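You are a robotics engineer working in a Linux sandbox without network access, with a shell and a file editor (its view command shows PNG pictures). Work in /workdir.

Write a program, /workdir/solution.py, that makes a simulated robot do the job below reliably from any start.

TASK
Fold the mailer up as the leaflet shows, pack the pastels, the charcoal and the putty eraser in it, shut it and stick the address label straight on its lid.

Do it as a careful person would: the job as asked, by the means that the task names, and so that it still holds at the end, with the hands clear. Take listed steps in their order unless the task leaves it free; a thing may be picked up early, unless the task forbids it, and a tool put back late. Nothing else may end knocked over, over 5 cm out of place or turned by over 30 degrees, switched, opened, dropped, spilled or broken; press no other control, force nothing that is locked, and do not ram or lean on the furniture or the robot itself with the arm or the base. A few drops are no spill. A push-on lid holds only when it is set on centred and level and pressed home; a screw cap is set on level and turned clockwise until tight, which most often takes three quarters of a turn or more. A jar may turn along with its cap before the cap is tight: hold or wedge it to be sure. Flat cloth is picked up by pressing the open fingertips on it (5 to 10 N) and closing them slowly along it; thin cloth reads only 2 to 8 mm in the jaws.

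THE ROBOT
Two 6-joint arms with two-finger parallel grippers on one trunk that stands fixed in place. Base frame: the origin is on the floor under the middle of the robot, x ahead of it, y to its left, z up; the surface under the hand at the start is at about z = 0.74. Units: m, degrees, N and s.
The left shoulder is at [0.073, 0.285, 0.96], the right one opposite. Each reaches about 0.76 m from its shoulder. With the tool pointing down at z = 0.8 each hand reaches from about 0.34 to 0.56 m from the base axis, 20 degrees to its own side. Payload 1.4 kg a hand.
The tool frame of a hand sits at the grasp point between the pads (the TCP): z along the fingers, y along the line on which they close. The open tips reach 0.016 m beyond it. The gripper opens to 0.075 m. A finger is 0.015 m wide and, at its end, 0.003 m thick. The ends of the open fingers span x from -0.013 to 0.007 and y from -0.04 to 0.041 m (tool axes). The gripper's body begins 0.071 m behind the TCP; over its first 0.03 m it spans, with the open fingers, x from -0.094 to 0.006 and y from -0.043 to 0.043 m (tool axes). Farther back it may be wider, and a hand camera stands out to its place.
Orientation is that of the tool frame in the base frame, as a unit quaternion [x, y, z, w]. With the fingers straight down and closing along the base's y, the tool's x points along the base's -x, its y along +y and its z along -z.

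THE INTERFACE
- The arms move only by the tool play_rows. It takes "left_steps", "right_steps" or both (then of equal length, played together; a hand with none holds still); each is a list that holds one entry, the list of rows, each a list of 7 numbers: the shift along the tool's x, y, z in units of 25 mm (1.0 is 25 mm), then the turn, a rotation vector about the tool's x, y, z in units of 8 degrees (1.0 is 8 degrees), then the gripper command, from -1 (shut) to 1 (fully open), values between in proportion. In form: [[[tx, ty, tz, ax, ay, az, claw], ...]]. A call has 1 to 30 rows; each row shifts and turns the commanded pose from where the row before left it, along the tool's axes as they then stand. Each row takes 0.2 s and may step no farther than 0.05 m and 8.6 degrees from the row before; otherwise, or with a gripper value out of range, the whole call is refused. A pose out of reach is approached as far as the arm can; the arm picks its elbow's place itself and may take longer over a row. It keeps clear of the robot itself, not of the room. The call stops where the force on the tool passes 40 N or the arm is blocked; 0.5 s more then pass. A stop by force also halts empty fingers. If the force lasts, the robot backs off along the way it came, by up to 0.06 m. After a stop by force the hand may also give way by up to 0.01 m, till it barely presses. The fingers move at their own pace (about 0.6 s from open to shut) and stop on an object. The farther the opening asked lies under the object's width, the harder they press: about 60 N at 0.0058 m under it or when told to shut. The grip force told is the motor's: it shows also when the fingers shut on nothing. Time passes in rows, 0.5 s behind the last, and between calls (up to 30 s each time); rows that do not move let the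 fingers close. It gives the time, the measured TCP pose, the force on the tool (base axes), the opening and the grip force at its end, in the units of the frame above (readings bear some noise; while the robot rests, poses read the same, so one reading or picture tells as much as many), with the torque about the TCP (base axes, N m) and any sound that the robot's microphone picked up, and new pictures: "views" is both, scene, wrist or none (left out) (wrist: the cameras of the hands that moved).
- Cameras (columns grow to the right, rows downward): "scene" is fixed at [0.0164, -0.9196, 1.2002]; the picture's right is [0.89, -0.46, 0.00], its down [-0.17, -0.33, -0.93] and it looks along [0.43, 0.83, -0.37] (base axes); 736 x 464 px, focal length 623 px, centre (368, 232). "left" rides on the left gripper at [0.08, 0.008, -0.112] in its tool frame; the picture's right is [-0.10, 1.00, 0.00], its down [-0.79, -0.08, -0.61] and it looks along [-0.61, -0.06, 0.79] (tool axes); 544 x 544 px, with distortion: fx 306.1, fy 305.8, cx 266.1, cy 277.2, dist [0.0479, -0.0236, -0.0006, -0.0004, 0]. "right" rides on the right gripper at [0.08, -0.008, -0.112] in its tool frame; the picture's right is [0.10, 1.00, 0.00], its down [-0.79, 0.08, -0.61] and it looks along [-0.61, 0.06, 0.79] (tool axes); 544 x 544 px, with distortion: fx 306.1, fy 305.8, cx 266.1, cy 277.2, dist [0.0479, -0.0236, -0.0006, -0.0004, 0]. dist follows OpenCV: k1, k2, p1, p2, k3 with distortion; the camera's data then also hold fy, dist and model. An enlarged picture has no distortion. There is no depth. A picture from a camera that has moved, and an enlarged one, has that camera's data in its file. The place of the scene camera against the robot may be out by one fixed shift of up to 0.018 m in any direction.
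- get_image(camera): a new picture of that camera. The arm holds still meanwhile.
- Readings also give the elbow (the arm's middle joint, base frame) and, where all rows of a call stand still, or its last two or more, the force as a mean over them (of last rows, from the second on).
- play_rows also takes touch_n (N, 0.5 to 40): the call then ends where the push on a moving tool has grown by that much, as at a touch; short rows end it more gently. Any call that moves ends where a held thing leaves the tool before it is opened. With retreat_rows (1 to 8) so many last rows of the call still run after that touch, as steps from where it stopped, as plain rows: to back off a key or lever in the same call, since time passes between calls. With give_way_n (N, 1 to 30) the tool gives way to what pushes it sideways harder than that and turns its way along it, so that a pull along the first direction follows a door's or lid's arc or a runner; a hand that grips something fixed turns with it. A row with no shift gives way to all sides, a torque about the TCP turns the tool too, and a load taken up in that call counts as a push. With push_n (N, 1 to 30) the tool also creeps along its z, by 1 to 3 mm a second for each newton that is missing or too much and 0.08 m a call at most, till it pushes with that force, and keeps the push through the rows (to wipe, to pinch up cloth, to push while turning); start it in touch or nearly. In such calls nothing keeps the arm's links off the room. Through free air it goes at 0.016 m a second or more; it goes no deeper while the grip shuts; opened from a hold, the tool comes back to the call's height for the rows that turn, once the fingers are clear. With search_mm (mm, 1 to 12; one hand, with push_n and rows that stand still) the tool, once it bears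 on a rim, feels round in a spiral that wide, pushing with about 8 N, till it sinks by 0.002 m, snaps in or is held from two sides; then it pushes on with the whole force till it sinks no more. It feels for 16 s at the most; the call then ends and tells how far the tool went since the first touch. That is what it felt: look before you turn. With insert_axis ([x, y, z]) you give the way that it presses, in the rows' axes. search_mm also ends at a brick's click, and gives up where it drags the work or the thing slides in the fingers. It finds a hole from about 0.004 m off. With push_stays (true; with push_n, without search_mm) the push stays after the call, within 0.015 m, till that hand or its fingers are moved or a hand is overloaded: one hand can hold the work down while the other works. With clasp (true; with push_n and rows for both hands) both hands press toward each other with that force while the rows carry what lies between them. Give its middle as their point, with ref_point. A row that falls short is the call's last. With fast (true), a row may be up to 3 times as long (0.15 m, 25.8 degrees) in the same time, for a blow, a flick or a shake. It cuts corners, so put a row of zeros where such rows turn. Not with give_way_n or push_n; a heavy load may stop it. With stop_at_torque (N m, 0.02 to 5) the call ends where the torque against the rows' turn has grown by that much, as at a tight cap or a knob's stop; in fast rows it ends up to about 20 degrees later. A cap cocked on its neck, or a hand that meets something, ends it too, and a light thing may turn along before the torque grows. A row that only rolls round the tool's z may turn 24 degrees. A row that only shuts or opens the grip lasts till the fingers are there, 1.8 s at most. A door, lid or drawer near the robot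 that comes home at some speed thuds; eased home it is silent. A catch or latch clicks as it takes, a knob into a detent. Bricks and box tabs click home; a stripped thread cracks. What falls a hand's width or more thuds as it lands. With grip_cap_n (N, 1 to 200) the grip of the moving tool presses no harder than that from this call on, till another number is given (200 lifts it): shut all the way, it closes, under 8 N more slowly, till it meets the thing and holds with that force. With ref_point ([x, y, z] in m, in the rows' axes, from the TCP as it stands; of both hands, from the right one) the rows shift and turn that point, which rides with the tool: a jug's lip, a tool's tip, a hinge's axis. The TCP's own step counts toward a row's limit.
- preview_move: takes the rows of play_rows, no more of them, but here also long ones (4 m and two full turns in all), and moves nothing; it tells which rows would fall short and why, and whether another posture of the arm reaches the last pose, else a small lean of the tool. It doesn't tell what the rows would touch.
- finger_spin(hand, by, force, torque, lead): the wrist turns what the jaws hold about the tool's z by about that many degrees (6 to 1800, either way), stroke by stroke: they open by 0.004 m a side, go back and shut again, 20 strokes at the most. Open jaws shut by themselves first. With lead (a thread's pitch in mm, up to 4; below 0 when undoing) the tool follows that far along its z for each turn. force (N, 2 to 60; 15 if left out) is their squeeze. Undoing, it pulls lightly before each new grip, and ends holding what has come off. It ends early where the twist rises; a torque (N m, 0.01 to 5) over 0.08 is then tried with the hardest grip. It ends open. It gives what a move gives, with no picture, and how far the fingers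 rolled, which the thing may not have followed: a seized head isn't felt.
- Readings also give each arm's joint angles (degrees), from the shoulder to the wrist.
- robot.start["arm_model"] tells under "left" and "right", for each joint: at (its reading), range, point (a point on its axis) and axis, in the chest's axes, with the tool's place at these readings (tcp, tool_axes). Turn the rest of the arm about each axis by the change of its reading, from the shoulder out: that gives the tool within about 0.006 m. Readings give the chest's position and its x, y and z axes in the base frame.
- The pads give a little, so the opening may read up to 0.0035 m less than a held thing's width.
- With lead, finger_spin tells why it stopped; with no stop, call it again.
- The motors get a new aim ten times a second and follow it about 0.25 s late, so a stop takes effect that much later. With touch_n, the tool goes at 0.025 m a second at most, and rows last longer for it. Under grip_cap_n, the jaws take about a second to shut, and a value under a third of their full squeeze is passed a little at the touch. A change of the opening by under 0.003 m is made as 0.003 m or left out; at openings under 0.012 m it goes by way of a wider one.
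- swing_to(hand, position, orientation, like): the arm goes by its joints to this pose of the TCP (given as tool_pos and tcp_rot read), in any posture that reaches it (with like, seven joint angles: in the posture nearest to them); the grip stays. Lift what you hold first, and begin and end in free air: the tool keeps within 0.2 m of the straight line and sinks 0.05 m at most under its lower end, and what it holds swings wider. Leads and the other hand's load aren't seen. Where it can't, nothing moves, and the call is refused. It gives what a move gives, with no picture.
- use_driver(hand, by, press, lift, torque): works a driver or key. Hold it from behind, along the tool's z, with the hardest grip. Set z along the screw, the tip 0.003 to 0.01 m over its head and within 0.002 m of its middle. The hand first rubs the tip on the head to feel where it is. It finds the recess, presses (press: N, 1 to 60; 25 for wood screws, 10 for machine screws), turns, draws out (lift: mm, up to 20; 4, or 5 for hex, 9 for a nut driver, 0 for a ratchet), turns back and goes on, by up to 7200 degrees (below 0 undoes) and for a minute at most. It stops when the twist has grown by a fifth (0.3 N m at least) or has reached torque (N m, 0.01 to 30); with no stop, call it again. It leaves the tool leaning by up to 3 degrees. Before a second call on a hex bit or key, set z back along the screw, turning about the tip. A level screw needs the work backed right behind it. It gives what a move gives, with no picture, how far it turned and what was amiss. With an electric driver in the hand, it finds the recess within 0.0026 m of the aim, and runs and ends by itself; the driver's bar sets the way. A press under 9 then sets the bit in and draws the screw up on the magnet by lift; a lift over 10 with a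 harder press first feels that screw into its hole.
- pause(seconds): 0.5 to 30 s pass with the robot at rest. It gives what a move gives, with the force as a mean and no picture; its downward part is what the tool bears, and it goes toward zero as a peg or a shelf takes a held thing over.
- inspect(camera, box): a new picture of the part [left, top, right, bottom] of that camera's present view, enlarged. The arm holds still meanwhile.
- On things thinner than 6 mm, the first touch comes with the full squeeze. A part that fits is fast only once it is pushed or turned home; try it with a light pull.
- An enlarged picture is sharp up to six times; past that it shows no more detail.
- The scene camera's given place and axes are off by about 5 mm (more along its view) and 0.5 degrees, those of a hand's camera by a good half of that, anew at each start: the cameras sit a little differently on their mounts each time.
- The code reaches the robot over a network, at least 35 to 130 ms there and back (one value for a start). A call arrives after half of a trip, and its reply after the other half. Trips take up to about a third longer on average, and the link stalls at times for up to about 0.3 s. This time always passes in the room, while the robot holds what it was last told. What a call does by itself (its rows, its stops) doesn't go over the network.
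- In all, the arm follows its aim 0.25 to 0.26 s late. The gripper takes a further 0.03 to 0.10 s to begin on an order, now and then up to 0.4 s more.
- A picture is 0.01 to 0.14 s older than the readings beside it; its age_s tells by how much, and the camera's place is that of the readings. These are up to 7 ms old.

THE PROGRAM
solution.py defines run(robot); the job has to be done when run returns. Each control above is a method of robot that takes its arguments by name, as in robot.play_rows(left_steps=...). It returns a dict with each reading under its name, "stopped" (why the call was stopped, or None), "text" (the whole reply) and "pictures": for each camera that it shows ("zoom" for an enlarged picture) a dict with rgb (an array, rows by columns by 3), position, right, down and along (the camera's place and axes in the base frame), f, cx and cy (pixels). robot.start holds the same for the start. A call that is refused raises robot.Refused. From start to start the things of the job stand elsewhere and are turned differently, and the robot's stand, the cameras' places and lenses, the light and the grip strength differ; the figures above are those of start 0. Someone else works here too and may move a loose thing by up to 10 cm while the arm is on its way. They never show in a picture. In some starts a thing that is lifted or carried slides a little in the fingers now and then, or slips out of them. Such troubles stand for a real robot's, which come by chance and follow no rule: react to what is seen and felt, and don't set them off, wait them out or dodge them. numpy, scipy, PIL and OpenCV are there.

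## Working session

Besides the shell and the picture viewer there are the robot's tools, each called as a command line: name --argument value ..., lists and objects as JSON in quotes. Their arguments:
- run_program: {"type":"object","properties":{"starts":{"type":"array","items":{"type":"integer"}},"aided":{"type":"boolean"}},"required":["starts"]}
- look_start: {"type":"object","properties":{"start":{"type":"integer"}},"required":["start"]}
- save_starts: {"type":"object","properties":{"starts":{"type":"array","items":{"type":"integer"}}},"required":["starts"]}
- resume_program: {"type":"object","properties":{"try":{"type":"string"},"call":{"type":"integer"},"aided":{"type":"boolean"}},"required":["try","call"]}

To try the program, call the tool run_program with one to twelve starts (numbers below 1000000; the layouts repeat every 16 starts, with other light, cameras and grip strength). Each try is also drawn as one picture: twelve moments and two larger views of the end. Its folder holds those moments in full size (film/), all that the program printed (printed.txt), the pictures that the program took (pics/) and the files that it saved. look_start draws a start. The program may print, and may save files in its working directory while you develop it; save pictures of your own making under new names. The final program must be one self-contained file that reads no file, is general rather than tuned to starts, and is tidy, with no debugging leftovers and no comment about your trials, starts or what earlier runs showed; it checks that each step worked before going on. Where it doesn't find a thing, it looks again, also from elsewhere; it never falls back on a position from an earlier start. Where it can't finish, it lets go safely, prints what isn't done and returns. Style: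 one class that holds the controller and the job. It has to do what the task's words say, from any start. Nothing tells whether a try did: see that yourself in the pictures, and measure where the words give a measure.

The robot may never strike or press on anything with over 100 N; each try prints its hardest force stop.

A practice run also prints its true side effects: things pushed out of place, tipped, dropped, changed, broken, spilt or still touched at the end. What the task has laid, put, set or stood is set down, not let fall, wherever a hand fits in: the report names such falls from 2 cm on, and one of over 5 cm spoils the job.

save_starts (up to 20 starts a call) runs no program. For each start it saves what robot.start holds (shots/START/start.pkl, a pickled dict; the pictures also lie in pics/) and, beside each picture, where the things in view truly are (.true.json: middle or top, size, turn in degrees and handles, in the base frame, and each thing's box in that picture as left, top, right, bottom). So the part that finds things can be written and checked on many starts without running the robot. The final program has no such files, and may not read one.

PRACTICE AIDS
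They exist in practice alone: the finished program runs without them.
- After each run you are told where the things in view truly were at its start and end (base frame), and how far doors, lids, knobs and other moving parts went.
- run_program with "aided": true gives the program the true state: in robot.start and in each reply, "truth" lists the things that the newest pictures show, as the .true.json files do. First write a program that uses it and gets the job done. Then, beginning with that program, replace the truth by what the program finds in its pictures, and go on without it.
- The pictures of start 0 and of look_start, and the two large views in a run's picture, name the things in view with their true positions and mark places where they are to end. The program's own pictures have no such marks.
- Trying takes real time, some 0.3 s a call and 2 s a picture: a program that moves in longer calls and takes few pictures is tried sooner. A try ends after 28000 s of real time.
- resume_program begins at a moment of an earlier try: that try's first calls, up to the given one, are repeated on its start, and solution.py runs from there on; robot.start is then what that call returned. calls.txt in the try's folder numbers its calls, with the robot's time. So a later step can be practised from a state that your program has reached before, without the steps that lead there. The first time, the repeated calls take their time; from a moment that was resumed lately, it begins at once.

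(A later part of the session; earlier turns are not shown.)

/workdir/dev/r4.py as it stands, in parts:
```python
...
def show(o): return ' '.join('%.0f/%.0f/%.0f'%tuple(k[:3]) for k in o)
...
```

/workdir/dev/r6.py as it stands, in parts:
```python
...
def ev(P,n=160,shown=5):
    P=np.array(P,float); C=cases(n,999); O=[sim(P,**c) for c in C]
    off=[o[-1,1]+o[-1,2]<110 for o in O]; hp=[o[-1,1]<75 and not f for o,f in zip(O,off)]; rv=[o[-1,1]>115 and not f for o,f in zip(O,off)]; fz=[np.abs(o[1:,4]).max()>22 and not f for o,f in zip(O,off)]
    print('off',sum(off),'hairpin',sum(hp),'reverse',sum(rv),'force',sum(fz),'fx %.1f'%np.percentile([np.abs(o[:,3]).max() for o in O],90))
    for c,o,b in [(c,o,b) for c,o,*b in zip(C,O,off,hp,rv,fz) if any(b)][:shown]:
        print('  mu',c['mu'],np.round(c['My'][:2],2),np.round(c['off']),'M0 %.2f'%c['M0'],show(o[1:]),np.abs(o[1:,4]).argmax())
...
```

```bash
cd /workdir; cat dev/lid.py; cat dev/fin.py; cat dev/dbg.py
```

```text
    # ------------------------------------------------------------ the lid's flaps

    def bending(self, h, grip, angles, rests, weight):
        """The pose in which a hand that pinches a flap of the lid holds the creases at `angles` against their spring."""
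        point, R = self.held(grip, **angles)
        creases = [self.crease(name, **angles) for name in ("back", *angles)]
        A = np.array([np.r_[np.cross(C[:3, 0], (point - C[:3, 3]) * MM), C[:3, 0]] for C in creases])
        moments = [0] + [crease_moment(name, angle, rests[name]) for name, angle in angles.items()]
        effort, slack = np.diag([100.0] * 3 + [0.5] * 3), np.diag([0.1] + [1e-4] * len(angles))
        load = np.r_[-weight * UP, 0, 0, 0]
        wrench = load + effort @ A.T @ np.linalg.solve(A @ effort @ A.T + slack, moments - A @ load)
        return self.pressing(h, point, R, wrench[:3], moment=wrench[3:])

    def between(self, **ends):
        """The states through which the creases pass on their way to these angles."""
        begins = [self.angles.get(name, 0) for name in ends]
        count = int(np.abs(np.subtract(list(ends.values()), begins)).max() / 12) + 2
        return [dict(zip(ends, k)) for k in np.linspace(begins, list(ends.values()), count)[1:]]

    def carry(self, grips, rests, lid, angle, weight=0):
        """Takes pinched flaps of the lid, and the lid by them, to these angles."""
        states = self.between(lid=lid, **{grip.panel: angle for grip in grips.values()})
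        self.turning({h: [self.bending(h, grip, {name: state[name] for name in ("lid", grip.panel)},
                                       {"lid": max(rests[0], state["lid"] - 6), grip.panel: rests[1]}, weight)
                          for state in states] for h, grip in grips.items()}, states, speed=0.08, rest=1)
        self.note(list(grips)[0], 'carried')

    def fold_wing(self, h):
        """One finger pushes the wing round while the other comes to back the lid, and the two squeeze the fold."""
        s, name = SIDE[h], "wing" + h[0].upper()
        R = rx(-2) @ ry(s * 62) @ down(90 - 90 * s)

        def fork(wing, lid, back, off=0.0, pushing=False):
            P = panel_poses({**self.angles, "lid": lid, name: wing})[name]
            point = apply(P, np.array([s * 129, 192, -off]) * MM) / MM
            gap = np.clip(61 + back - point[1], 0, 75)
            force = P[:3, 2] * (1, wing < 90, 0) * crease_moment(name, wing) / (42 * MM) * pushing
            return self.pressing(h, point, R, force, np.array([-7.5, s * gap / 2, 16]) * MM), gap

        self.clamp(OTHER[h], lean=25 if h == "left" else 38)
        self.side_view(h, lid=(-45, 15))
        start = fork(0, self.angles["lid"], -99, off=24)[0]
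        self.glide({h: shifted(start, self.mailer[:3, :3] @ (s * 55, 0, 25) * MM)}, jaws=0)
        self.move({h: start}, rest=1)
        way = [(12, self.angles["lid"], -99), (20, 6, -30), (40, 7, -15), (60, 4, 5), (78, 2, 18), (95, 0, 18), (112, 0, 10),
               (128, 0, 3), (143, 0, 0), (157, 0, 0)]
        path, gaps = zip(*(fork(*row, pushing=True) for row in way))
        self.turning({h: path}, [{name: wing, "lid": lid} for wing, lid, _ in way], jaws=list(gaps), speed=0.04, rest=2)
        self.dwell(h, 'squeezed')
        way = [(135, 0, 3), (115, 0, 8), (95, 0, 12), (75, 0, 12)]
        path, gaps = zip(*(fork(*row) for row in way))
        self.turning({h: path}, [{name: max(wing, 92), "lid": lid} for wing, lid, _ in way], jaws=list(gaps), speed=0.06)
        self.move({h: shifted(self.goal[h], self.mailer[:3, :3] @ (s * 60, 0, 20) * MM)})
        self.note(h, 'free')
        self.park(h)
        self.side_view(h, lid=(-30, 15), **{name: (0, 120)})
        require(self.angles[name] > 82, f"the lid's {h} wing isn't folded in")

    def fold_tuck(self):
        self.clamp("left", lean=38)
        self.park("right")
        grips = {"right": grip_on("tuck", (15, 272), (-0.6, -1), (1, 0))}
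        self.pinch("right", grips["right"], 75, tuck=36)
        self.carry(grips, (self.angles["lid"], 0), -32, 112)
        self.dwell("right", 'bent')
        self.carry(grips, (-14, 68), -14, 73)
        self.release("right", "left")
        self.angles.update(lid=-14, tuck=66)
        self.side_view("right", lid=(-60, 10), tuck=(0, 120))
        require(self.angles["tuck"] > 45, "the tuck flap isn't folded")

    def spot(self, panel, place, off=0.0, **angles):
        """A place (mm) on a panel's outer face, and the way into the panel there."""
        P = panel_poses({**self.angles, **angles})[panel]
        return apply(P, np.array([*place, -3 - off]) * MM) / MM, P[:3, 2]

    def tuck_in(self):
        """One hand presses the lid down while the other bends the tuck flap in behind the front wall."""
        on_lid, tuck_spot, rest = rx(-6) @ ry(-35) @ down(180), (-7, 284), self.angles["tuck"]

        def on_tuck(lid):
            return rx(np.interp(lid, (-15, 45), (20, 50))) @ ry(25) @ down(0)

        def lever(lid):
            return np.interp(lid, (18, 42), (55, 33))

        def bending(tuck):
            return PANELS["tuck"].stiffness * (tuck - rest) / (40 * MM)

        def pusher(lid, tuck):
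            point, normal = self.spot("tuck", tuck_spot, lid=lid, tuck=tuck)
            return self.pressing("right", point, on_tuck(lid), normal * bending(tuck))

        def backer(lid, tuck):
            point, normal = self.spot("lid", (7, 130 + lever(lid)), lid=lid)
            moment = 0.3 - bending(tuck) * (40 + 114 * np.cos(np.radians(tuck))) * MM
            return self.pressing("left", point, on_lid, normal * moment / (lever(lid) * MM))

        lid = self.angles["lid"]
        self.glide({"right": self.at(self.spot("tuck", tuck_spot, 30)[0] + (30, -10, 25), on_tuck(lid))}, jaws=0)
        self.move({"right": [self.at(self.spot("tuck", tuck_spot, off)[0], on_tuck(lid)) for off in (25, 6)]}, speed=0.08, rest=1)
        states = self.between(lid=max(18, lid + 4), tuck=rest + 8)
        self.turning({"right": [pusher(**state) for state in states]}, states, speed=0.05, rest=1)
        self.note("right", 'lowered')
        over = self.spot("lid", (7, 130 + lever(self.angles["lid"])), 18)[0]
        self.glide({"left": self.at(over + (-110, 0, 50), on_lid)}, jaws=0)
        self.move({"left": self.at(over, on_lid)}, rest=1)
        self.move({"left": backer(**states[-1])}, speed=0.04, rest=1)
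        self.note("left", 'backed')
        for lid, tuck in ((42, rest + 14), (43, 113), (66, 113), (68, 102)):
            states = self.between(lid=lid, tuck=tuck)
            self.turning({"left": [backer(**state) for state in states], "right": [pusher(**state) for state in states]},
                         states, speed=0.03, rest=2)
            self.note("left", 'tuck%d' % lid)
            self.note("right", 'tuck')
        self.move({"right": self.hand("right") @ pose((0, 0, -20 * MM)),
                   "left": self.pressing("left", self.tip("left"), on_lid, -11 * UP)}, speed=0.04)
        self.note("left", 'tucked')
        self.move({"right": [self.at(point, on_tuck(0)) for point in ((10, -75, 140), (0, -25, 135))]})
        states = [dict(lid=lid, tuck=171 - 0.9 * lid) for lid in (66, 75, 85, 90)]
        self.turning({"right": [self.pressing("right", self.spot("lid", (-7, 222), **state)[0], on_tuck(0), -5 * UP) for state in states]},
                     states, speed=0.05)
        self.note("right", 'down')
        self.move({"right": self.pressing("right", (-7, -33, 75), on_tuck(0), -25 * UP)}, speed=0.04, rest=3)
        self.note("right", 'home')
        self.lift_off(*HANDS, height=150)
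        self.note("right", 'free')
        self.park("left")
        self.angles.update(lid=91.5, tuck=88, wingL=92, wingR=92)
        self.side_view("right", lid=(0, 95))
        require(self.angles["lid"] > 80, "the lid doesn't stay shut")
        self.lock(back=90.5, lid=91, tuck=88, wingL=92, wingR=92)

    # ------------------------------------------------------------ the goods

    def present_tray(self):
        """Slides the open mailer to where the right hand can load it."""
        self.home = flat_pose(0.39, np.clip(self.label[1, 3] - 0.355, -0.025, 0), -90)
        self.clamp("left" if self.mailer[1, 3] > 0 else "right")
        self.release(*HANDS)
        self.side_view("right", lid=(-45, 15))

    def grip_for(self, name, top):
        """A grip that the right hand can take: its pose in the frame of the thing's top, and the thing's size along
        and across the fingers."""
        length, width, height = PRINTS[name].size
        for lean in (8, -12) if length < 60 else (8, 0):
            for yaw in (0, 180, 90, 270) if length < 60 else (0, 180):
                grip = hand_at(np.array([PACKING[name][0], 0, 4.5 - height]) * MM, ry(lean) @ down(0))
                if self.can_reach("right", top @ pose(R=rz(yaw)) @ grip):
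                    return yaw, grip, *((width, length) if yaw % 180 else (length, width))
        raise Unfinished(f"the {name} can't be reached")

    def pack(self, name):
        h, height, (_, squeeze, (end, row)) = "right", PRINTS[name].size[2], PACKING[name]
        top = self.search(h, name, GOODS_PLACES, BOARD + height * MM)
        yaw, grip, length, width = self.grip_for(name, top)
        self.glide({h: shifted(top @ pose(R=rz(yaw)) @ grip, 60 * MM * UP)})
        self.move({h: shifted(self.goal[h], -32 * MM * UP)}, rest=2)
        top = self.sight(h, name, top, reach=20, swing=12)
        require(top is not None, f"the {name} has been moved")
        around = top @ pose(R=rz(yaw)) @ grip
        self.move({h: shifted(around, 22 * MM * UP)}, jaws=width + 23, rest=1)
        self.settle(h, self.goal[h], within=1.5 * MM, tries=2)
        self.move({h: shifted(self.goal[h], -22 * MM * UP)}, speed=0.06, rest=1)
        self.jaws(h, 0, grip_cap_n=squeeze, rest=7)
        self.note(h, 'gripped')
        self.set_down = h, around
        self.move({h: shifted(around, (TABLE + 0.12 - around[2, 3]) * UP)}, speed=0.1)
        require(abs(self.gap(h) / MM - width) < 6, f"the fingers have missed the {name}")
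        place = self.mailer @ pose(np.array([end - length / 2, row, 2 + height]) * MM)
        over = shifted(place @ grip, 98 * MM * UP)
        self.move({h: [shifted(over, self.mailer[:3, 0] * (0.25 - (end - length / 2) * MM)), over]}, rest=1)
        self.note(h, 'over')
        self.set_down = h, place @ grip
        self.settle(h, over, within=1.5 * MM, tries=2)
        self.move({h: shifted(self.goal[h], -88 * MM * UP)}, speed=0.1)
        self.move({h: shifted(self.goal[h], -10 * MM * UP)}, speed=0.03, rest=1)
        self.note(h, 'set')
        self.jaws(h, width + 9, grip_cap_n=200, rest=2)
        self.set_down = None
        if name == "charcoal":
            self.nudge_back(h, row - width / 2)
        self.lift_off(h, height=130)
        self.side_view(h, lid=(-45, 15))
        require(self.packed(name), f"the {name} isn't in the mailer")

    def nudge_back(self, h, face):
        """Slides what has been set down to the back wall, which leaves the front of the floor free."""
        R = ry(8) @ down(0)
        self.move({h: shifted(self.goal[h], 25 * MM * UP)})
        self.move({h: self.at((0, face - 12, 32), R)}, jaws=0, rest=2)
        self.move({h: [self.at((0, face - 12, 9), R), self.at((0, 22, 9), R)]}, speed=0.04, rest=1)
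        self.note(h, 'nudged')
        self.move({h: self.at((0, 0, 20), R)})

    def packed(self, name):
        self.glide({"right": self.facing((95, -25, 275), (15, 0, 20))}, jaws=75, rest=2)
        return self.sight("right", name, self.mailer @ pose((3 + PRINTS[name].size[2]) * MM * UP), reach=75) is not None

    # ------------------------------------------------------------ the label

    def find_label(self):
        places = LABEL_PLACES if self.label is None else [self.label[:2, 3]] + LABEL_PLACES
        self.label = self.search("left", "label", places, FEEDER, swing=24)

    def take_label(self):
        """Pinches the end that overhangs the feeder and lifts the label off."""
        def by(y, z):
            return self.label @ hand_at(np.array([-4, y, z]) * MM, ON_LABEL, CORNER)

        self.find_label()
        self.glide({"left": by(-65, 60)}, jaws=40)
        self.move({"left": [by(-58, 22), by(-39, 3)]}, speed=0.06, rest=1)
        self.settle("left", by(-39, 3), within=1.5 * MM, tries=2)
        self.set_down = "left", by(-38, 14)
        self.move({"left": [by(-39, 5), by(-38, 11)]}, jaws=[18, 0], speed=0.01, rest=3)
        self.move({"left": [by(-36, 35), by(-20, 80), by(-20, 125)]}, speed=0.05)

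    def lay_label(self):
        """Measures how the label hangs in the fingers, sets its far edge on the lid and lays it down from there."""
        def holding(y, z):
            return self.at((7, y, 72 + z), ON_LABEL, CORNER)

        hanging = inv(holding(0, 0)) @ self.mailer @ pose(np.array([11, 0, 72]) * MM, rx(-54.5))
        self.glide({"left": holding(-25, 125)})
        self.move({"left": holding(-25, 92)}, speed=0.06, rest=3)
        slip = fit_label(self.look("right"), self.hand("left") @ hanging)
        require(slip is not None, "the label isn't in the fingers")
        self.say('slip', slip[:2, 3] / MM, yaw_of(slip))
        mend = hanging @ inv(slip) @ inv(hanging)
        self.move({"left": holding(2.5, 92) @ mend}, speed=0.06, rest=1)
        self.move({"left": [holding(y, z) @ mend for y, z in LAYING]}, speed=0.03, rest=1)
        self.set_down = None
        self.note("left", 'laid', CORNER)
        R = rx(5) @ ry(28) @ down(0)
        self.glide({"right": self.at((50, 30, 125), R)}, jaws=0)
        self.dab((5, 30), R)
        self.jaws("left", 16, rest=3)
        self.move({"left": [holding(-70, 18) @ mend, holding(-75, 70) @ mend]}, speed=0.04)
        self.park("left")
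        self.lift_off("right", height=90)

    def dab(self, spot, R):
        z = 72 + 0.04 * spot[1] + 7 * abs(R[2, 0])
        self.move({"right": self.at((*spot, z + 12), R)}, speed=0.1)
        self.move({"right": [self.at((*spot, z - 1), R), self.pressing("right", (*spot, z), R, -9 * UP)]}, speed=0.05, rest=1)

    def stick_label(self):
        self.home = flat_pose(0.39, 0.04, -102)
        self.slide_home(75, 74, within=14)
        self.glide({"right": self.facing((200, 20, 260), (13, 10, 85))}, jaws=75, rest=2)
        self.locate("right")
        if self.sight("right", "label", self.mailer @ pose(72 * MM * UP), reach=40, swing=30) is None:
            self.take_label()
            self.lay_label()

    def press_label(self):
        """Presses the label on from its far end to its near one, and checks how it lies."""
        R = rx(8) @ ry(12) @ down(0)
        self.glide({"right": self.at((11, 40, 100), R)}, jaws=0)
        for y in np.linspace(47.5, -47.5, 6):
            for x in (11, -13, 35):
                self.dab((x, y), R)
                self.move({"right": shifted(self.hand("right"), 10 * MM * UP)})
            self.note("right", 'dab')
        self.lift_off("right", height=150)
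        self.glide({"right": self.facing((150, -20, 290), (13, 0, 74))}, jaws=75, rest=2)
        self.locate("right")
        label = self.sight("right", "label", self.mailer @ pose(72 * MM * UP), reach=40, swing=30)
        require(label is not None, "the label isn't seen on the lid")
        self.say('on lid', (inv(self.mailer) @ label)[:2, 3] / MM, yaw_of(inv(self.mailer) @ label))
        require(abs(yaw_of(inv(self.mailer) @ label)) < 8, "the label lies askew")
        self.park("right")

    # ------------------------------------------------------------ the whole job

    def stand_back(self, h):
        """Opens a hand a little and takes it up and away, leaning it as the arm's reach asks."""
        self.withdraw(h, opening=self.gap(h) / MM + 12, by=15)
        R = (inv(self.mailer) @ self.hand(h))[:3, :3]
        point = (self.tip(h) - 50 * R[:, 2]) * (1, 1, 0) + 175 * UP
        goals = [self.at(point, rx(lean) @ R) for lean in (0, 15, 30)]
        self.glide({h: max(goals, key=lambda T: min(any_inverse(self.chain[h], self.errors[h], T)[1], 3))})

    def let_go(self, keep=()):
        """Sets down what a hand carries and takes the hands clear, but for one that has a panel to `keep`."""
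        if self.set_down:
            (h, T), self.set_down = self.set_down, None
            self.move({h: [shifted(T, max(0.0, self.goal[h][2, 3] - T[2, 3]) * UP), T]}, speed=0.08)
        for h in sorted(HANDS, key=lambda h: h in self.holding):
            if h not in self.holding and np.abs(self.aimed[h] - PARKED).max() > 1 and self.tip(h)[2] < 165:
                self.stand_back(h)
            if self.holding.get(h) not in keep or not MM < self.gap(h) < 9 * MM:
                self.release(h)

    def look_again(self, creases):
        """Finds the mailer anew, and how the creases that were last worked on stand."""
        doubt = {name: (-45, 125) for name in creases if name not in self.locked}
        for h in HANDS if any(name.endswith("L") for name in creases) else HANDS[::-1]:
            if h not in self.holding:
                if self.tried(self.side_view, h, **doubt):
                    return
                self.park(h)

    def tried(self, action, *args, **options):
        try:
            action(*args, **options)
            return True
        except (Unfinished, self.robot.Refused) as trouble:
            print("Trouble:", trouble)
            self.troubled(trouble)
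            return False

    def attempt(self, step, creases):
        for keep in (("front", "lid"), ("front", "lid"), (), ()):
            if self.tried(step):
                return True
            if self.mailer is not None:
                if not self.tried(self.let_go, keep):
                    self.tried(self.let_go)
                self.tried(self.look_again, creases)
        return False

    def steps(self):
        """The job: each step's name, its method and the creases that it works on."""
        h, g = HANDS if self.home is None or self.label[1, 3] > min(0.355, self.label[0, 3]) else HANDS[::-1]
        H, G = h[0].upper(), g[0].upper()
        return [("find the mailer", self.survey, []),
                ("lay the blank square", self.square_up, []),
                ("fold up the front wall", partial(self.front_wall, h), ["front"]),
                ("fold in one front ear", partial(self.front_ear, g), ["front", "fear" + G]),
                ("fold in the other front ear", partial(self.front_ear, h), ["front", "fear" + H]),
                ("fold up the back wall", partial(self.back_wall, h), ["back", "lid"]),
                ("roll in one side", partial(self.side, h), ["back", "lid", "outer" + H, "inner" + H]),
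                ("roll in the other side", partial(self.side, g), ["outer" + G, "inner" + G]),
                ("set the mailer ready", self.present_tray, ["lid"]),
                *[(f"pack the {name}", partial(self.pack, name), ["lid"]) for name in PACKING],
                ("fold the left wing", partial(self.fold_wing, "left"), ["lid", "wingL"]),
                ("fold the right wing", partial(self.fold_wing, "right"), ["lid", "wingR"]),
                ("fold the tuck flap", self.fold_tuck, ["lid", "tuck"]),
                ("shut the lid", self.tuck_in, ["lid", "tuck"]),
                ("lay the label on the lid", self.stick_label, []),
                ("press the label on", self.press_label, [])]

    def run(self, first=0):
        for i in range(first, len(self.steps())):
            name, step, creases = self.steps()[i]
            self.starting(i, name)
            if not self.attempt(step, creases):
                print("Not done:", "; ".join(name for name, _, _ in self.steps()[i:]))
                return
        print("The mailer is folded, packed, shut and labelled.")

import pickle, os, time, traceback, glob
np.set_printoptions(precision=3, suppress=True, linewidth=200)
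LOG=open('log.txt','w')
def log(*a): print(*a,file=LOG,flush=True)
SHORT={'front wall':'front','back wall':'back','lid':'lid','tuck flap':'tuck'}
for _s,_t in(('left','L'),('right','R')):
    for _a,_b in(('front ear','fear'),('back ear','bear'),('outer wall','outer'),('wall top','top'),('inner wall','inner'),('lid wing','wing')): SHORT[f'{_s} {_a}']=_b+_t
def fm(v,n=1): return ','.join(f'{x:.{n}f}' for x in v)
LAST=[99,99]; SNAP={}; STEP={}; STOP=[]
class Counted:
    def __init__(s,robot,n=0): s.r=robot; s.n=n; s.start=robot.start; s.Refused=robot.Refused; s.truth=robot.start.get('truth',[])
    def __getattr__(s,k):
        def f(**kw):
            s.n+=1
            r=getattr(s.r,k)(**kw)
            if 'truth' in r: s.truth=r['truth']
            if k!='preview_move':
                ex=[l for l in r['text'].split('\n') if not l.startswith(('left_','right_','chest','t:','left joints','right joints','taken')) and 'times; it has' not in l and 'stops so far' not in l and l.strip()]
                if ex or r['stopped']: log('   #',s.n,k,r['stopped'] or '',' | '.join(ex)[:260])
            return r
        return f
class Dbg(Job):
    def ck(s,tag):
        d={k:v for k,v in s.__dict__.items() if k!='robot'}; d['reply']={k:v for k,v in s.reply.items() if k!='pictures'}
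        pickle.dump((s.robot.n,d),open(f'ck_{tag}.pkl','wb'))
    def note(s,h,tag,local=(0,0,TIP)):
        s.show(h,tag,local); s.ck('c%d'%s.robot.n)
        if tag in SNAP: s.snap(*SNAP.pop(tag))
        if tag in STOP: raise SystemError(tag)
    def starting(s,i,name):
        log('=====',i,name,'call',s.robot.n,'t',s.reply['t'],time.strftime('%H:%M:%S')); s.ck(str(i))
        if i>=LAST[0]: raise SystemError('last')
    def troubled(s,e):
        log(s.robot.n,'TROUBLE',str(e)[:160],[f"{f.name}:{f.lineno}" for f in traceback.extract_tb(e.__traceback__)][1:]); LAST[1]-=1
        if LAST[1]<0: raise SystemError('troubles')
    def say(s,*a): log(s.robot.n,*a)
    def sighted(s,name,T,score):
        t=thing(s,name); log(s.robot.n,'SIGHT',name,'%.2f'%score,fm([*T[:2,3]*1000,yaw_of(T)],0),t and 'true '+fm([*np.array(t['centre'])*1000,t['yaw'],t['tilt']],0))
    def seen(s,view,fit,doubt):
        tr=s.ang(); m=s.tm()
        d=dict(view.__dict__); d.pop('votes',0)
        pickle.dump(dict(view={k:(v.astype('f2') if k in('colour','chroma','teal','grey') else v) for k,v in d.items()},mailer=s.mailer,angles=dict(s.angles),doubt=doubt,true=tr,tm=m),open(f'view_{s.robot.n:03d}.pkl','wb'))
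        if not fit: log(s.robot.n,'SEE',view.hand[0],'no fit'); return
        mv=inv(s.mailer)@fit.mailer; e=inv(s.tpose())@fit.mailer if m else np.eye(4)
        log(s.robot.n,'SEE',view.hand[0],'%.2f/%d'%(fit.share,sum(fit.shown.values())),'mv',fm([*mv[:2,3]*1000,yaw_of(mv)]),'err',fm([*e[:2,3]*1000,yaw_of(e)],0),' '.join(f"{k}={v:.0f}"+(f"({tr[k]:.0f})" if k in tr and abs(tr[k]-v)>2 else '') for k,v in fit.angles.items() if k in doubt or (k in tr and abs(tr[k]-v)>3)))
    def turning(s,paths,states,**o):
        n=STEP.get(len(states),0) if len(states[0])==3 else 0
        if not n: return Job.turning(s,paths,states,**o)
        for i in range(0,len(states),n):
            Job.turning(s,{h:p[i:i+n] for h,p in paths.items()},states[i:i+n],**{k:(v[i:i+n] if isinstance(v,list) else v) for k,v in o.items()})
            h=list(paths)[0]; s.note(h,'st%d'%(i//n),(0,SIDE[h]*s.gap(h)/2,TIP))
            if 'st%d'%(i//n) in STOP: raise Unfinished('stop')
    def tpose(s):
        m=s.tm(); return flat_pose(m['centre'][0],m['centre'][1],m['yaw'])
    def follow(s):
        "truth-aided update of mailer pose and angles"
        s.take(s.robot.play_rows(left_steps=[[[0,0,0,0,0,0,s.opening['left']/37.5-1]]],views='scene'))
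        T=s.tpose()
        if 'off' not in s.__dict__: s.off=s.mailer@inv(T)
        s.mailer=s.off@T; s.angles.update(s.ang())
    def ang(s):
        return {SHORT[t['name'][7:]]:t['now'] for t in s.robot.truth if 'moves' in t and t['name'][7:] in SHORT}
    def tm(s):
        for t in s.robot.truth:
            if t['name']=='mailer': return t
    def mm(s,m):
        if not m: return ''
        t=f"M({m['centre'][0]},{m['centre'][1]},{m['centre'][2]},{m['yaw']},t{m['tilt']}) "
        if t==s.__dict__.get('_m'): return ''
        s._m=t; return t
    def tr(s):
        m=s.tm(); old=s.__dict__.setdefault('_a',{}); new={k:v for k,v in sorted(s.ang().items()) if abs(v-old.get(k,0))>0.7}; old.update(new)
        return s.mm(m)+' '.join(f'{k}={v:.0f}' for k,v in new.items())
    def show(s,h,tag='',local=(0,0,TIP)):
        T=s.hand(h); M=inv(s.mailer); p=apply(M@T,local)*1000; g=apply(M@s.goal[h],local)*1000
        log(s.robot.n,tag,h[0],'p',fm(p),'d',fm(g-p,0),'F',fm(M[:3,:3]@s.force(h),0),'g%.0f'%(s.gap(h)*1000),s.tr())
    def snap(s,at=(0,0,0.04),w=0.16):
        sc=s.scene; v=apply(s.mailer,at)-sc['position']; z=v@sc['along']; c=np.array([v@sc['right'],v@sc['down']])/z*sc['f']+[sc['cx'],sc['cy']]; k=w*sc['f']/z
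        s.robot.inspect(camera='scene',box=[int(max(0,c[0]-k*1.58)),int(max(0,c[1]-k)),int(min(736,c[0]+k*1.58)),int(min(464,c[1]+k))]); log(s.robot.n,'snap',s.tr())
def begin(robot,ck=None):
    if ck is None:
        j=Dbg(Counted(robot)); j.scene={k:v for k,v in robot.start['pictures']['scene'].items() if k!='rgb'}; return j
    n,d=pickle.load(open(glob.glob(f'/workdir/runs/{ck[0]}*/ck_{ck[1]}.pkl')[0],'rb')); j=Dbg.__new__(Dbg); j.carrier=None; j.__dict__.update(d); j.robot=Counted(robot,n); return j
def run(robot):
    try: exp(robot)
    except Exception as e: log("EXC",repr(e)[:200],[f"{f.name}:{f.lineno}" for f in traceback.extract_tb(e.__traceback__)][1:])
def ori(az,tx=0,ty=0):
    "mailer-frame orientation: camera side toward azimuth az, then top leaned by tx toward +x, ty toward +y"
    z=-unit([np.tan(np.radians(tx)),np.tan(np.radians(ty)),1]); ax=np.cross((0,0,-1),z); n=np.linalg.norm(ax)
    R=aim((0,0,-1),(np.cos(np.radians(az)),np.sin(np.radians(az)),0))
    return (turn(ax/n,np.degrees(np.arcsin(n))) if n>1e-9 else np.eye(3))@R
def wz(j,h,local=POINT,w=50):
    c=apply(inv(j.mount[h]),local); u,v=c[:2]/c[2]*306+(266,277)
    j.robot.inspect(camera=h,box=[int(max(0,u-w)),int(max(0,v-w)),int(min(544,u+w)),int(min(544,v+w))])
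def cheat(j):
    m=j.tm(); j.mailer=flat_pose(m['centre'][0],m['centre'][1],m['yaw'])
def cs(t): return np.cos(np.radians(t)),np.sin(np.radians(t))
def refind(j,h):
    v=j.look(h); T,H,share=fit_blank(v,j.mailer); T=v.T@T; j.mailer=flat_pose(T[0,3],T[1,3],yaw_of(T)); log('refind %.2f'%share,fm(T[:3,3]*1000),'%.1f'%yaw_of(T),j.tr())
def thing(j,name):
    for t in j.robot.truth:
        if t['name']==name: return t
def lab(j,tag,name='label'):
    t=thing(j,name); log(j.robot.n,tag,t and {k:v for k,v in t.items() if k not in('name','box')})
def preview(j,h,T):
    q,m=any_inverse(j.chain[h],j.errors[h],T)
    if m<5: return None
    steps=j.plan(h,[j.posed(h,k) for k in np.linspace(j.aimed[h],q,13)[1:]])[0]
    r=j.robot.preview_move(**{h+'_steps':[[np.r_[s[:3]/0.025,np.degrees(s[3:])/8,0.0].tolist() for s in steps]]})
    return m,r['text']
def resume(robot,*ck):
    j=begin(robot,ck); j.robot.truth=robot.start.get('truth',[]); return j
```

```bash
cd /workdir; cat dev/r4.py; cat dev/r6.py; cat dev/r9.py; cat f.sh z.sh; nproc
```

```text
"2D roll model"
import mujoco,numpy as np
def prism(pts): return ' '.join(f'{x/1000} {y} {z/1000}' for x,z in pts for y in(-.007,.007))
XML=f'''<mujoco><option timestep="0.002" cone="elliptic" impratio="10" integrator="implicitfast"/>
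<default><geom solref="0.008 1" condim="3" friction="0.1" contype="0" conaffinity="0"/></default>
<asset>{"".join(f'<mesh name="{n}{k}" vertex="{prism([(s*x,z) for x,z in p])}"/>' for n,s in(("i",-1),("o",1)) for k,p in enumerate(([(0,0),(2,0),(6,29),(0,29)],[(0,29),(6,29),(26,78),(0,87)])))}</asset>
<worldbody><geom type="plane" size="1 1 1" contype="1" conaffinity="1" friction=".5"/>
<geom type="box" pos=".095 0 .0365" size=".0015 .05 .0333" contype="1" conaffinity="1" friction=".4"/>
<body pos=".0983 0 .0016"><joint axis="0 -1 0" range="-2 90" damping=".003" armature="2e-5" solreflimit=".005 1"/><geom type="box" pos=".0355 0 0" size=".0355 .05 .0015" mass=".004" contype="2"/>
<body pos=".071 0 0"><joint axis="0 -1 0" damping=".003" armature="2e-5"/><geom type="box" pos=".00335 0 0" size=".00335 .05 .0015" mass=".001" contype="3"/>
<body pos=".0067 0 0"><joint axis="0 -1 0" damping=".003" armature="2e-5"/><geom type="box" pos=".034 0 0" size=".034 .05 .0015" mass=".004" contype="3"/></body></body></body>
<body gravcomp="1"><joint type="slide" axis="1 0 0" damping="30" frictionloss=".6"/><joint type="slide" axis="0 0 1" damping="60" frictionloss="1"/><joint axis="0 1 0" damping="2" armature=".01"/><inertial pos="0 0 0" mass=".3" diaginertia=".001 .001 .001"/>
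<body gravcomp="1"><joint type="slide" axis="-1 0 0" damping="200" armature=".3"/><geom type="mesh" mesh="i0" conaffinity="2"/><geom type="mesh" mesh="i1" conaffinity="2"/></body>
<body gravcomp="1"><joint type="slide" axis="1 0 0" damping="200" armature=".3"/><geom type="mesh" mesh="o0" conaffinity="2"/><geom type="mesh" mesh="o1" conaffinity="2"/></body></body>
</worldbody></mujoco>'''
m=mujoco.MjModel.from_xml_string(XML); D=np.pi/180
def sim(rows,mu=1.0,My=(1.07,1,1),M0=0.12,off=(0,0),hard=0.0,start=(0,0,15),mx=(0,0,35),back=None,KX=300,KZ=1300):
    d=mujoco.MjData(m); My=np.array(My)*M0; mx=np.maximum(np.array(mx,float),12.0); rows=np.array(rows,float)
    m.geom_friction[[5,7],0]=mu; m.geom_friction[[6,8],0]=mu if back is None else back; m.jnt_stiffness[3:]=KX,KZ,60,2e4,2e4
    def cmd(r): return np.array([(r[0]+off[0]+r[3]/2*np.cos(r[2]*D))/1000+r[4]/KX,(r[1]+off[1]-r[3]/2*np.sin(r[2]*D))/1000+r[5]/KZ,r[2]*D,r[3]/2000,r[3]/2000])
    d.qpos[:3]=np.array(start)*D; d.qpos[3:]=cmd(rows[0]); out=[]; rest=np.array(start,float)
    for a,b in zip(rows,rows[1:]):
        n=int(max(np.hypot(*(b-a)[:2]),10)/40/0.008); A,B=cmd(a),cmd(b); F=0
        for i in range(n+15):
            th=d.qpos[:3]/D; mx=np.maximum(mx,th); rest=np.minimum(0.63*(mx-12),th+5)
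            m.jnt_stiffness[:3]=My*(1+hard*(mx-12)/100)/(0.37*mx+7.56)/D; m.qpos_spring[:3]=rest*D
            m.qpos_spring[3:]=A+(B-A)*min(1,(i+1)/n); mujoco.mj_step(m,d,4)
        out.append([*d.qpos[:3]/D,(d.qpos[3]-B[0])*KX,(d.qpos[4]-B[1])*KZ])
    return np.array(out)
HEAD=[(251,5,0,0,0,0),(244,5,3,0,-2.5,0),(235,18,12,0,-3,1),(220,33,24,0,-3,1),(202,47,32,0,-2.5,1)]
P68=HEAD+[(182,68,35,0,-2,1),(157,92,30,0,-2.5,1),(127,107,25,0,-2.5,1),(102,108,25,20,-2.5,-1),(80,96,25,66,-1.5,-4),(62,79,25,58,-1,-5),(56,60,14,49,0,-5),(64,42,4,38,0,-4),(69,16,0,32,0,0)]
P70=HEAD+[(183,66,35,0,-2,1),(161,85,35,0,-2.5,1),(134,92,35,0,-2.5,0),(110,91,35,0,-2.5,-1),(96,90,35,26,-3,-1),(89,87,35,26,-5,-6),(83,79,30,24,-3,-8),(83,66,18,20,-1,-8)]
P71=HEAD+[(183,66,35,0,-2,1),(163,76,35,0,-2.5,0),(141,79,35,0,-2.5,-1),(113,88,35,20,-2.5,0),(95,90,35,42,-3,-1),(88,87,35,42,-7.5,-3)]
def show(o): return ' '.join('%.0f/%.0f/%.0f'%tuple(k[:3]) for k in o)
if __name__=='__main__':
    import time; t=time.time()
    for n,P,tr in(('68',P68,'2/12/48 14/12/49 36/12/50 56/10/47 68/10/49 73/13/67 78/13/92 88/13/110 88/10/130 90/20/137  | s13 3/12/46 . 39/12/45 . 72/9/41 . 90/40/53 . 87/72/69 89/87/74'),('70',P70,'3/12/49 15/12/49 31/13/53 59/7/40 76/7/40 83/8/45 86/10/50 90/13/61 90/16/76'),('71',P71,'3/12/49 15/12/48 23/14/63 28/14/82 50/11/82 51/22/82 50/90/25')):
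        print(n,'  ',tr)
        for mu in(0.3,0.6,1.0):
            for My in((1.07,1,1),(1.07,1.12,1)): print(mu,My[1],show(sim(P,mu,My,off=(0,-2))[3:]))
    print(time.time()-t)
import sys; sys.path.insert(0,'dev')
from r5 import *
def ev(P,n=160,shown=5):
    P=np.array(P,float); C=cases(n,999); O=[sim(P,**c) for c in C]
    off=[o[-1,1]+o[-1,2]<110 for o in O]; hp=[o[-1,1]<75 and not f for o,f in zip(O,off)]; rv=[o[-1,1]>115 and not f for o,f in zip(O,off)]; fz=[np.abs(o[1:,4]).max()>22 and not f for o,f in zip(O,off)]
    print('off',sum(off),'hairpin',sum(hp),'reverse',sum(rv),'force',sum(fz),'fx %.1f'%np.percentile([np.abs(o[:,3]).max() for o in O],90))
    for c,o,b in [(c,o,b) for c,o,*b in zip(C,O,off,hp,rv,fz) if any(b)][:shown]:
        print('  mu',c['mu'],np.round(c['My'][:2],2),np.round(c['off']),'M0 %.2f'%c['M0'],show(o[1:]),np.abs(o[1:,4]).argmax())
if __name__=='__main__':
    ev(np.load('dev/roll.npy'),shown=8)
import re,glob,numpy as np
def trace(run,mid=False):
    a={'outer':0,'top':0,'inner':15}; out=[]
    for l in open(glob.glob(f'/workdir/runs/{run}*/log.txt')[0]):
        for k,v in re.findall(r'(outer|top|inner)[LR]=(-?\d+)(?![\d(])',l) if ' SEE ' not in l else (): a[k]=float(v)
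        m=re.match(r'\d+ st\d+ \w p (\S+) d (\S+) F (\S+) g(\d+)',l)
        if m:
            p,d,F=[np.array(m[i].split(','),float) for i in(1,2,3)]; s=np.sign(p[0]); out.append([abs(p[0]),p[2],float(m[4]),s*F[0],F[2],a['outer'],a['top'],a['inner']])
    return np.array(out)
LEAN={'055':[12,32,30,25,25,4,0],'068':[3,12,24,32,35,30,25,25,25,25,14,4,0],'070':[3,12,24,32,35,35,35,35,35,35,30,18],'071':[3,12,24,32,35,35,35,35,35,35,35,30],'072':[3,12,24,32,35,35,30,28,28,24,14,4,0],'073':[3,12,24,34,35,35,35,30,28,28,24,14,4,0]}
D=np.pi/180
def cs(a): return np.array([np.cos(a*D),np.sin(a*D)])
if __name__=='__main__':
  for run,L in LEAN.items():
    t=trace(run); print(run)
    for (x,z,g,fx,fz,o,tp,i),l in list(zip(t,L))[1 if run=='055' else 3:]:
        p=np.array([x,z])+(g/2*cs(180-l) if run<'070' else 0)
        Q=np.array([98.3,1.5])+71*cs(o)+6.7*cs(o+tp); u=cs(o+tp+i)
        print('[%.0f/%.0f/%.0f d%.0f n%.0f a%.0f]'%(o,tp,i,(p-Q)@u,(p-Q)@cs(o+tp+i-90)-1.5,o+tp+i-(90-l)),end=' ')
    print()
#!/bin/bash
sed 's/play_rows  //; s/hand out of reach, approached as far as the arm can: row [0-9]* (//; s/the arm would meet the robot.s //; s/M([^)]*,t0) //; s/; the commanded pose is now the measured one//g; s/(the readings are from after the stop)//g' | cut -c1-${1:-140}
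#!/bin/bash
# usage: z.sh [cols] [width] [last n zooms]
cd /workdir; D=$(./last.sh); echo $D; cat $D/log.txt; N=$(grep -c ' snap' $D/log.txt); F=$(ls $D/pics/*zoom.png 2>/dev/null | tail -${3:-$N}); [ -n "$F" ] && python3 dev/mont.py ${1:-2} ${2:-600} $F
2
```

```bash
cd /workdir; cat dev/r5.py; python3 dev/r9.py | tail -4; grep ' st' runs/073*/log.txt | ./f.sh 120 | tail -10;  grep ' st' runs/072*/log.txt | ./f.sh 120 | tail -7
```

```text
import sys,time; sys.path.insert(0,'dev')
from r4 import *
from multiprocessing import Pool
def cases(n,seed):
    r=np.random.default_rng(seed)
    return [dict(mu=r.choice([0.55,0.7,0.85,1.0,1.15]),My=(r.uniform(1.07,1.4),r.uniform(1.02,1.32),1),M0=r.uniform(.08,.15),off=(r.uniform(-6,6),r.uniform(-4,3)),hard=r.uniform(-.03,.15),start=(0,0,r.uniform(13,17)),back=r.choice([0.2,1.0]),KX=r.uniform(230,400)) for _ in range(n)]
def cost1(P,c):
    o=sim(P,**c); ou,t,i=o[-1,:3]
    return min(max(0,85-t)/15,4)+min(max(0,t-108)/10,3)+min(max(0,150-t-i)/10,4)+min(max(0,85-ou)/10,3)+min(max(0,np.abs(o[1:,4]).max()-13)/8,3)+min(max(0,np.abs(o[:,3]).max()-7)/3,2)
P0=np.array(HEAD[:3]+[(220,34,24,0,-3,1),(196,26,32,0,-2.5,0),(181,56,35,0,-2,1),(159,81,35,0,-2.5,1),(132,95,30,0,-2.5,0),(105,98,28,20,-2.5,-1),(70,91,28,56,-3,-3),(55,76,24,58,-2,-4),(54,57,14,54,-1,-4),(59,40,4,45,0,-3),(69,16,0,32,0,0)],float)
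S=np.zeros_like(P0); S[4:-1,:2]=2.5; S[9:-1,3]=3
def cost(a):
    P,seed=a; P=P.copy(); P[:,3]=np.clip(P[:,3],0,73); return np.mean([cost1(P,c) for c in cases(16,seed)])+0.00003*(np.diff(P[2:,:2],3,axis=0)**2).mean()
if __name__=='__main__':
    print([np.mean([cost((np.array(P,float),s)) for s in range(4)]) for P in (P68,P0)])
    P=P0; r=np.random.default_rng(0); t=time.time(); it=0
    with Pool(2) as pool:
        while time.time()-t<480:
            it+=1; E=r.normal(size=(10,)+P.shape)*S; E=np.concatenate([E,-E]); c=np.array(pool.map(cost,[(P+e,it+10) for e in E])); k=np.argsort(c)[:6]
            P=P+E[k].mean(0)*(1 if time.time()-t<340 else .4); P[:,3]=np.clip(P[:,3],0,73)
    P=np.round(P*2)/2; P[:,:4]=np.round(P[:,:4]); print(it,P.tolist()); np.save('dev/roll.npy',P)
    C=cases(200,999); cs=np.array([cost1(P,c) for c in C]); print(cs.mean(),(cs>1).mean())
    for mu in(0.5,0.85,1.0,1.3): print(mu,show(sim(P,mu,(1.07,1.12,1),off=(0,-2))[1:]))
072
[0/-0/33 d50 n12 a-25] [12/12/44 d37 n-2 a13] [34/10/40 d36 n-2 a29] [56/8/36 d31 n-4 a40] [73/6/32 d25 n-4 a49] [90/13/45 d24 n-4 a86] [90/48/49 d26 n-0 a121] [90/67/55 d34 n1 a136] [88/79/66 d44 n1 a147] [89/76/86 d62 n3 a161] 
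073
[3/12/48 d48 n1 a7] [8/12/49 d22 n5 a14] [24/8/38 d24 n0 a15] [45/6/34 d25 n-0 a30] [64/6/34 d25 n-1 a44] [78/7/38 d25 n-1 a61] [90/13/52 d29 n-2 a93] [90/36/65 d34 n-0 a125] [88/42/80 d43 n0 a134] [87/41/104 d52 n1 a146] [90/38/121 d68 n1 a159] 
228 st4 r p 188.8,-12.0,31.5 d -4,3,1 F 2,-2,3 g0 innerR=49 outerR=8
229 st5 r p 178.9,-9.1,56.0 d -5,1,5 F 1,0,-4 g0 M(0.36,-0.068,0.742,-88.0,t1) innerR=38 outerR=24 topR=8
230 st6 r p 156.3,-10.0,81.9 d -4,2,3 F 3,2,-3 g0 innerR=34 outerR=45 topR=6
231 st7 r p 126.3,-10.2,96.4 d -3,2,1 F 1,-0,-2 g0 outerR=64
232 st8 r p 100.1,-11.7,98.8 d 0,3,1 F 1,1,-0 g20 innerR=38 outerR=78 topR=7
233 st9 r p 70.1,-11.6,91.0 d 0,1,-4 F 2,-2,4 g53 innerR=52 outerR=90 topR=13
234 st10 r p 61.0,-11.1,72.8 d -0,0,-2 F 3,-2,4 g56 front=86 innerR=65 topR=36
235 st11 r p 58.1,-10.3,57.6 d 4,-1,-4 F 1,-4,3 g51 innerR=80 outerR=88 topR=42
236 st12 r p 63.9,-9.6,38.4 d 2,-1,-2 F 1,-3,3 g42 fearR=90 innerR=104 outerR=87 topR=41
237 st13 r p 67.6,-10.8,15.4 d 2,4,1 F 1,-3,2 g32 bearR=90 innerR=121 outerR=90 topR=38
230 st6 r p 133.5,-9.4,96.8 d -3,1,1 F 3,2,-2 g0 innerR=36 outerR=56 topR=8
231 st7 r p 109.4,-12.8,98.2 d -2,4,1 F 1,2,-0 g20 innerR=32 outerR=73 topR=6
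232 st8 r p 75.7,-12.6,89.8 d 2,2,-2 F 2,-0,6 g53 innerR=45 outerR=90 topR=13
233 st9 r p 67.3,-12.4,75.0 d 1,1,-3 F 3,-0,6 g56 front=86 innerR=49 topR=48
234 st10 r p 62.2,-10.8,59.1 d 7,-3,-4 F 1,-3,3 g51 fearR=103 innerR=55 lid=-26 topR=67
235 st11 r p 65.7,-10.1,40.0 d 7,-3,-3 F -0,-1,1 g40 back=91 bearR=90 fearR=90 innerR=66 outerR=88 topR=79 wingL=3
236 st12 r p 68.7,-11.6,17.4 d 3,3,-1 F 2,-2,3 g33 innerR=86 outerR=89 topR=76 wingL=2
```

```bash
cd /workdir; cat > dev/r10.py <<'E'
import sys; sys.path.insert(0,'dev')
from r6 import *
H=HEAD[:3]+[(220,34,24,0,-3,1),(201,46,34,0,-2.5,1)]
P73=H+[(188,31,35,0,-2,-1),(179,57,35,0,-2,1),(158,81,35,0,-2.5,1),(128,95,30,0,-2.5,0),(104,98,28,20,-2.5,-1),(72,88,28,53,-3,-3),(59,74,24,56,-2,-4),(59,57,14,51,-1,-4),(63,39,4,42,0,-3),(69,16,0,32,0,0)]
A=H+[(185,25,35,0,-2,-1),(176,54,35,0,-2,1),(156,77,35,0,-2.5,1),(128,91,32,0,-2.5,0),(104,94,30,20,-2.5,-1),(80,87,30,50,-3,-4),(74,76,27,44,-1,-5),(74,64,20,36,-1,-5),(74,52,12,32,0,-4),(73,38,4,30,0,-3),(72,16,0,30,0,0)]
B=H+[(186,27,35,0,-2,-1),(177,55,35,0,-2,1),(157,78,35,0,-2.5,1),(128,92,32,0,-2.5,0),(104,95,30,20,-2.5,-1),(78,87,30,50,-3,-4),(71,76,27,47,-1,-5),(70,64,20,40,-1,-5),(71,52,12,35,0,-4),(71,38,4,32,0,-3),(71,16,0,31,0,0)]
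def f(a):
    ev(a,n=120,shown=4)
if __name__=='__main__':
    for mu in(.3,.6,1):
        for t in(1.05,1.12,1.2): print(mu,t,show(sim(P73,mu,(1.07,t,1),off=(0,0))[4:]))
    for P in(P73,A,B): f(P)
E
time python3 dev/r10.py
```

```text
0.3 1.05 10/9/45 27/6/35 47/4/31 66/4/32 80/5/33 90/20/46 90/48/48 82/71/50 86/70/69 90/74/84
0.3 1.12 10/9/46 27/5/36 47/4/32 66/4/33 80/4/34 90/16/49 90/46/51 82/64/58 86/62/78 90/61/97
0.3 1.2 10/8/46 27/5/36 47/4/33 65/4/34 80/4/34 90/13/51 90/29/69 82/27/96 86/27/112 90/26/130
0.6 1.05 6/10/48 25/6/37 46/5/34 64/5/35 79/5/35 90/19/47 90/49/48 90/71/48 87/88/51 89/104/53
0.6 1.12 6/9/49 25/5/37 46/4/34 64/5/35 79/5/36 90/16/49 90/46/50 90/68/51 87/78/62 90/76/82
0.6 1.2 6/9/49 25/5/38 45/4/35 64/4/36 79/5/36 90/14/52 90/44/52 90/54/66 86/52/88 90/51/107
1 1.05 -0/9/53 15/10/49 35/10/48 55/11/50 71/11/50 90/19/53 90/47/50 90/71/50 88/89/52 89/102/55
1 1.12 -0/8/54 15/10/50 36/9/49 55/10/51 71/10/51 90/13/59 90/37/61 90/60/61 87/78/63 90/87/70
1 1.2 -0/8/55 15/9/51 35/9/50 55/9/52 71/9/52 90/11/61 90/18/80 90/30/93 87/29/113 90/28/129
off 0 hairpin 71 reverse 0 force 0 fx 5.7
  mu 1.15 [1.13 1.23] [-4.  2.] M0 0.13 -0/4/24 -0/9/36 4/9/49 -0/9/57 17/9/55 38/8/51 58/8/51 74/7/49 90/11/58 90/19/76 90/27/91 90/26/112 90/23/132 10
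  mu 0.55 [1.31 1.17] [-1. -1.] M0 0.09 -0/4/23 5/9/31 10/11/37 9/9/47 28/5/36 48/4/33 66/4/34 81/5/35 90/22/49 90/48/51 82/62/62 86/60/81 89/60/99 9
  mu 0.55 [1.39 1.11] [1. 2.] M0 0.09 -0/4/22 4/9/31 10/11/35 0/11/52 20/9/44 39/8/43 57/9/45 72/10/46 90/18/51 90/45/50 81/67/54 86/65/74 88/67/92 8
  mu 0.55 [1.34 1.19] [ 3. -3.] M0 0.08 -0/4/22 4/8/30 10/10/34 -0/10/54 18/8/46 38/8/46 56/9/49 71/10/51 90/12/64 90/37/67 82/44/83 87/44/100 89/45/115 8
off 0 hairpin 65 reverse 0 force 0 fx 5.6
  mu 1.15 [1.13 1.23] [-4.  2.] M0 0.13 -0/4/24 -0/9/36 4/9/49 -0/9/58 20/8/52 41/7/49 61/7/47 78/6/46 90/10/55 90/11/80 90/11/105 90/10/124 89/10/135 90/11/144 10
  mu 0.85 [1.25 1.2 ] [ 2. -1.] M0 0.12 -0/4/22 2/8/31 7/10/37 10/8/46 27/5/37 47/4/31 65/4/32 79/5/34 90/12/49 90/30/66 90/64/62 87/74/68 88/73/79 88/71/90 9
  mu 0.55 [1.31 1.17] [-1. -1.] M0 0.09 -0/4/23 5/9/31 10/11/37 10/9/48 29/5/36 49/3/32 68/4/32 83/4/33 90/17/48 90/50/48 83/71/52 86/69/70 88/70/82 89/68/93 9
  mu 0.55 [1.39 1.11] [1. 2.] M0 0.09 -0/4/22 4/9/31 10/11/35 -0/11/55 20/8/45 39/8/45 57/9/46 72/9/48 88/16/54 84/45/53 80/65/55 85/65/72 87/65/84 88/68/92 11
off 0 hairpin 65 reverse 0 force 0 fx 5.6
  mu 1.15 [1.13 1.23] [-4.  2.] M0 0.13 -0/4/24 -0/9/36 4/9/49 -0/9/57 19/9/52 40/8/49 60/7/49 76/7/47 90/11/56 90/11/81 90/11/103 90/10/122 89/10/133 90/11/143 10
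  mu 0.85 [1.25 1.2 ] [ 2. -1.] M0 0.12 -0/4/22 2/8/31 7/10/37 9/8/46 26/5/37 46/4/32 64/4/34 79/5/36 90/12/50 90/33/63 90/62/60 86/74/65 87/72/78 88/71/89 9
  mu 0.55 [1.31 1.17] [-1. -1.] M0 0.09 -0/4/23 5/9/31 10/11/37 9/9/48 29/5/36 48/4/32 67/4/33 82/4/34 90/19/48 90/50/48 83/70/51 86/67/70 87/68/81 89/67/93 9
  mu 0.55 [1.39 1.11] [1. 2.] M0 0.09 -0/4/22 4/9/31 10/11/35 -0/10/53 20/9/46 39/8/45 57/9/47 72/10/48 88/19/54 85/44/53 79/64/55 84/62/72 87/64/84 88/68/92 11
real	0m26.625s
user	0m26.519s
sys	0m0.057s
```

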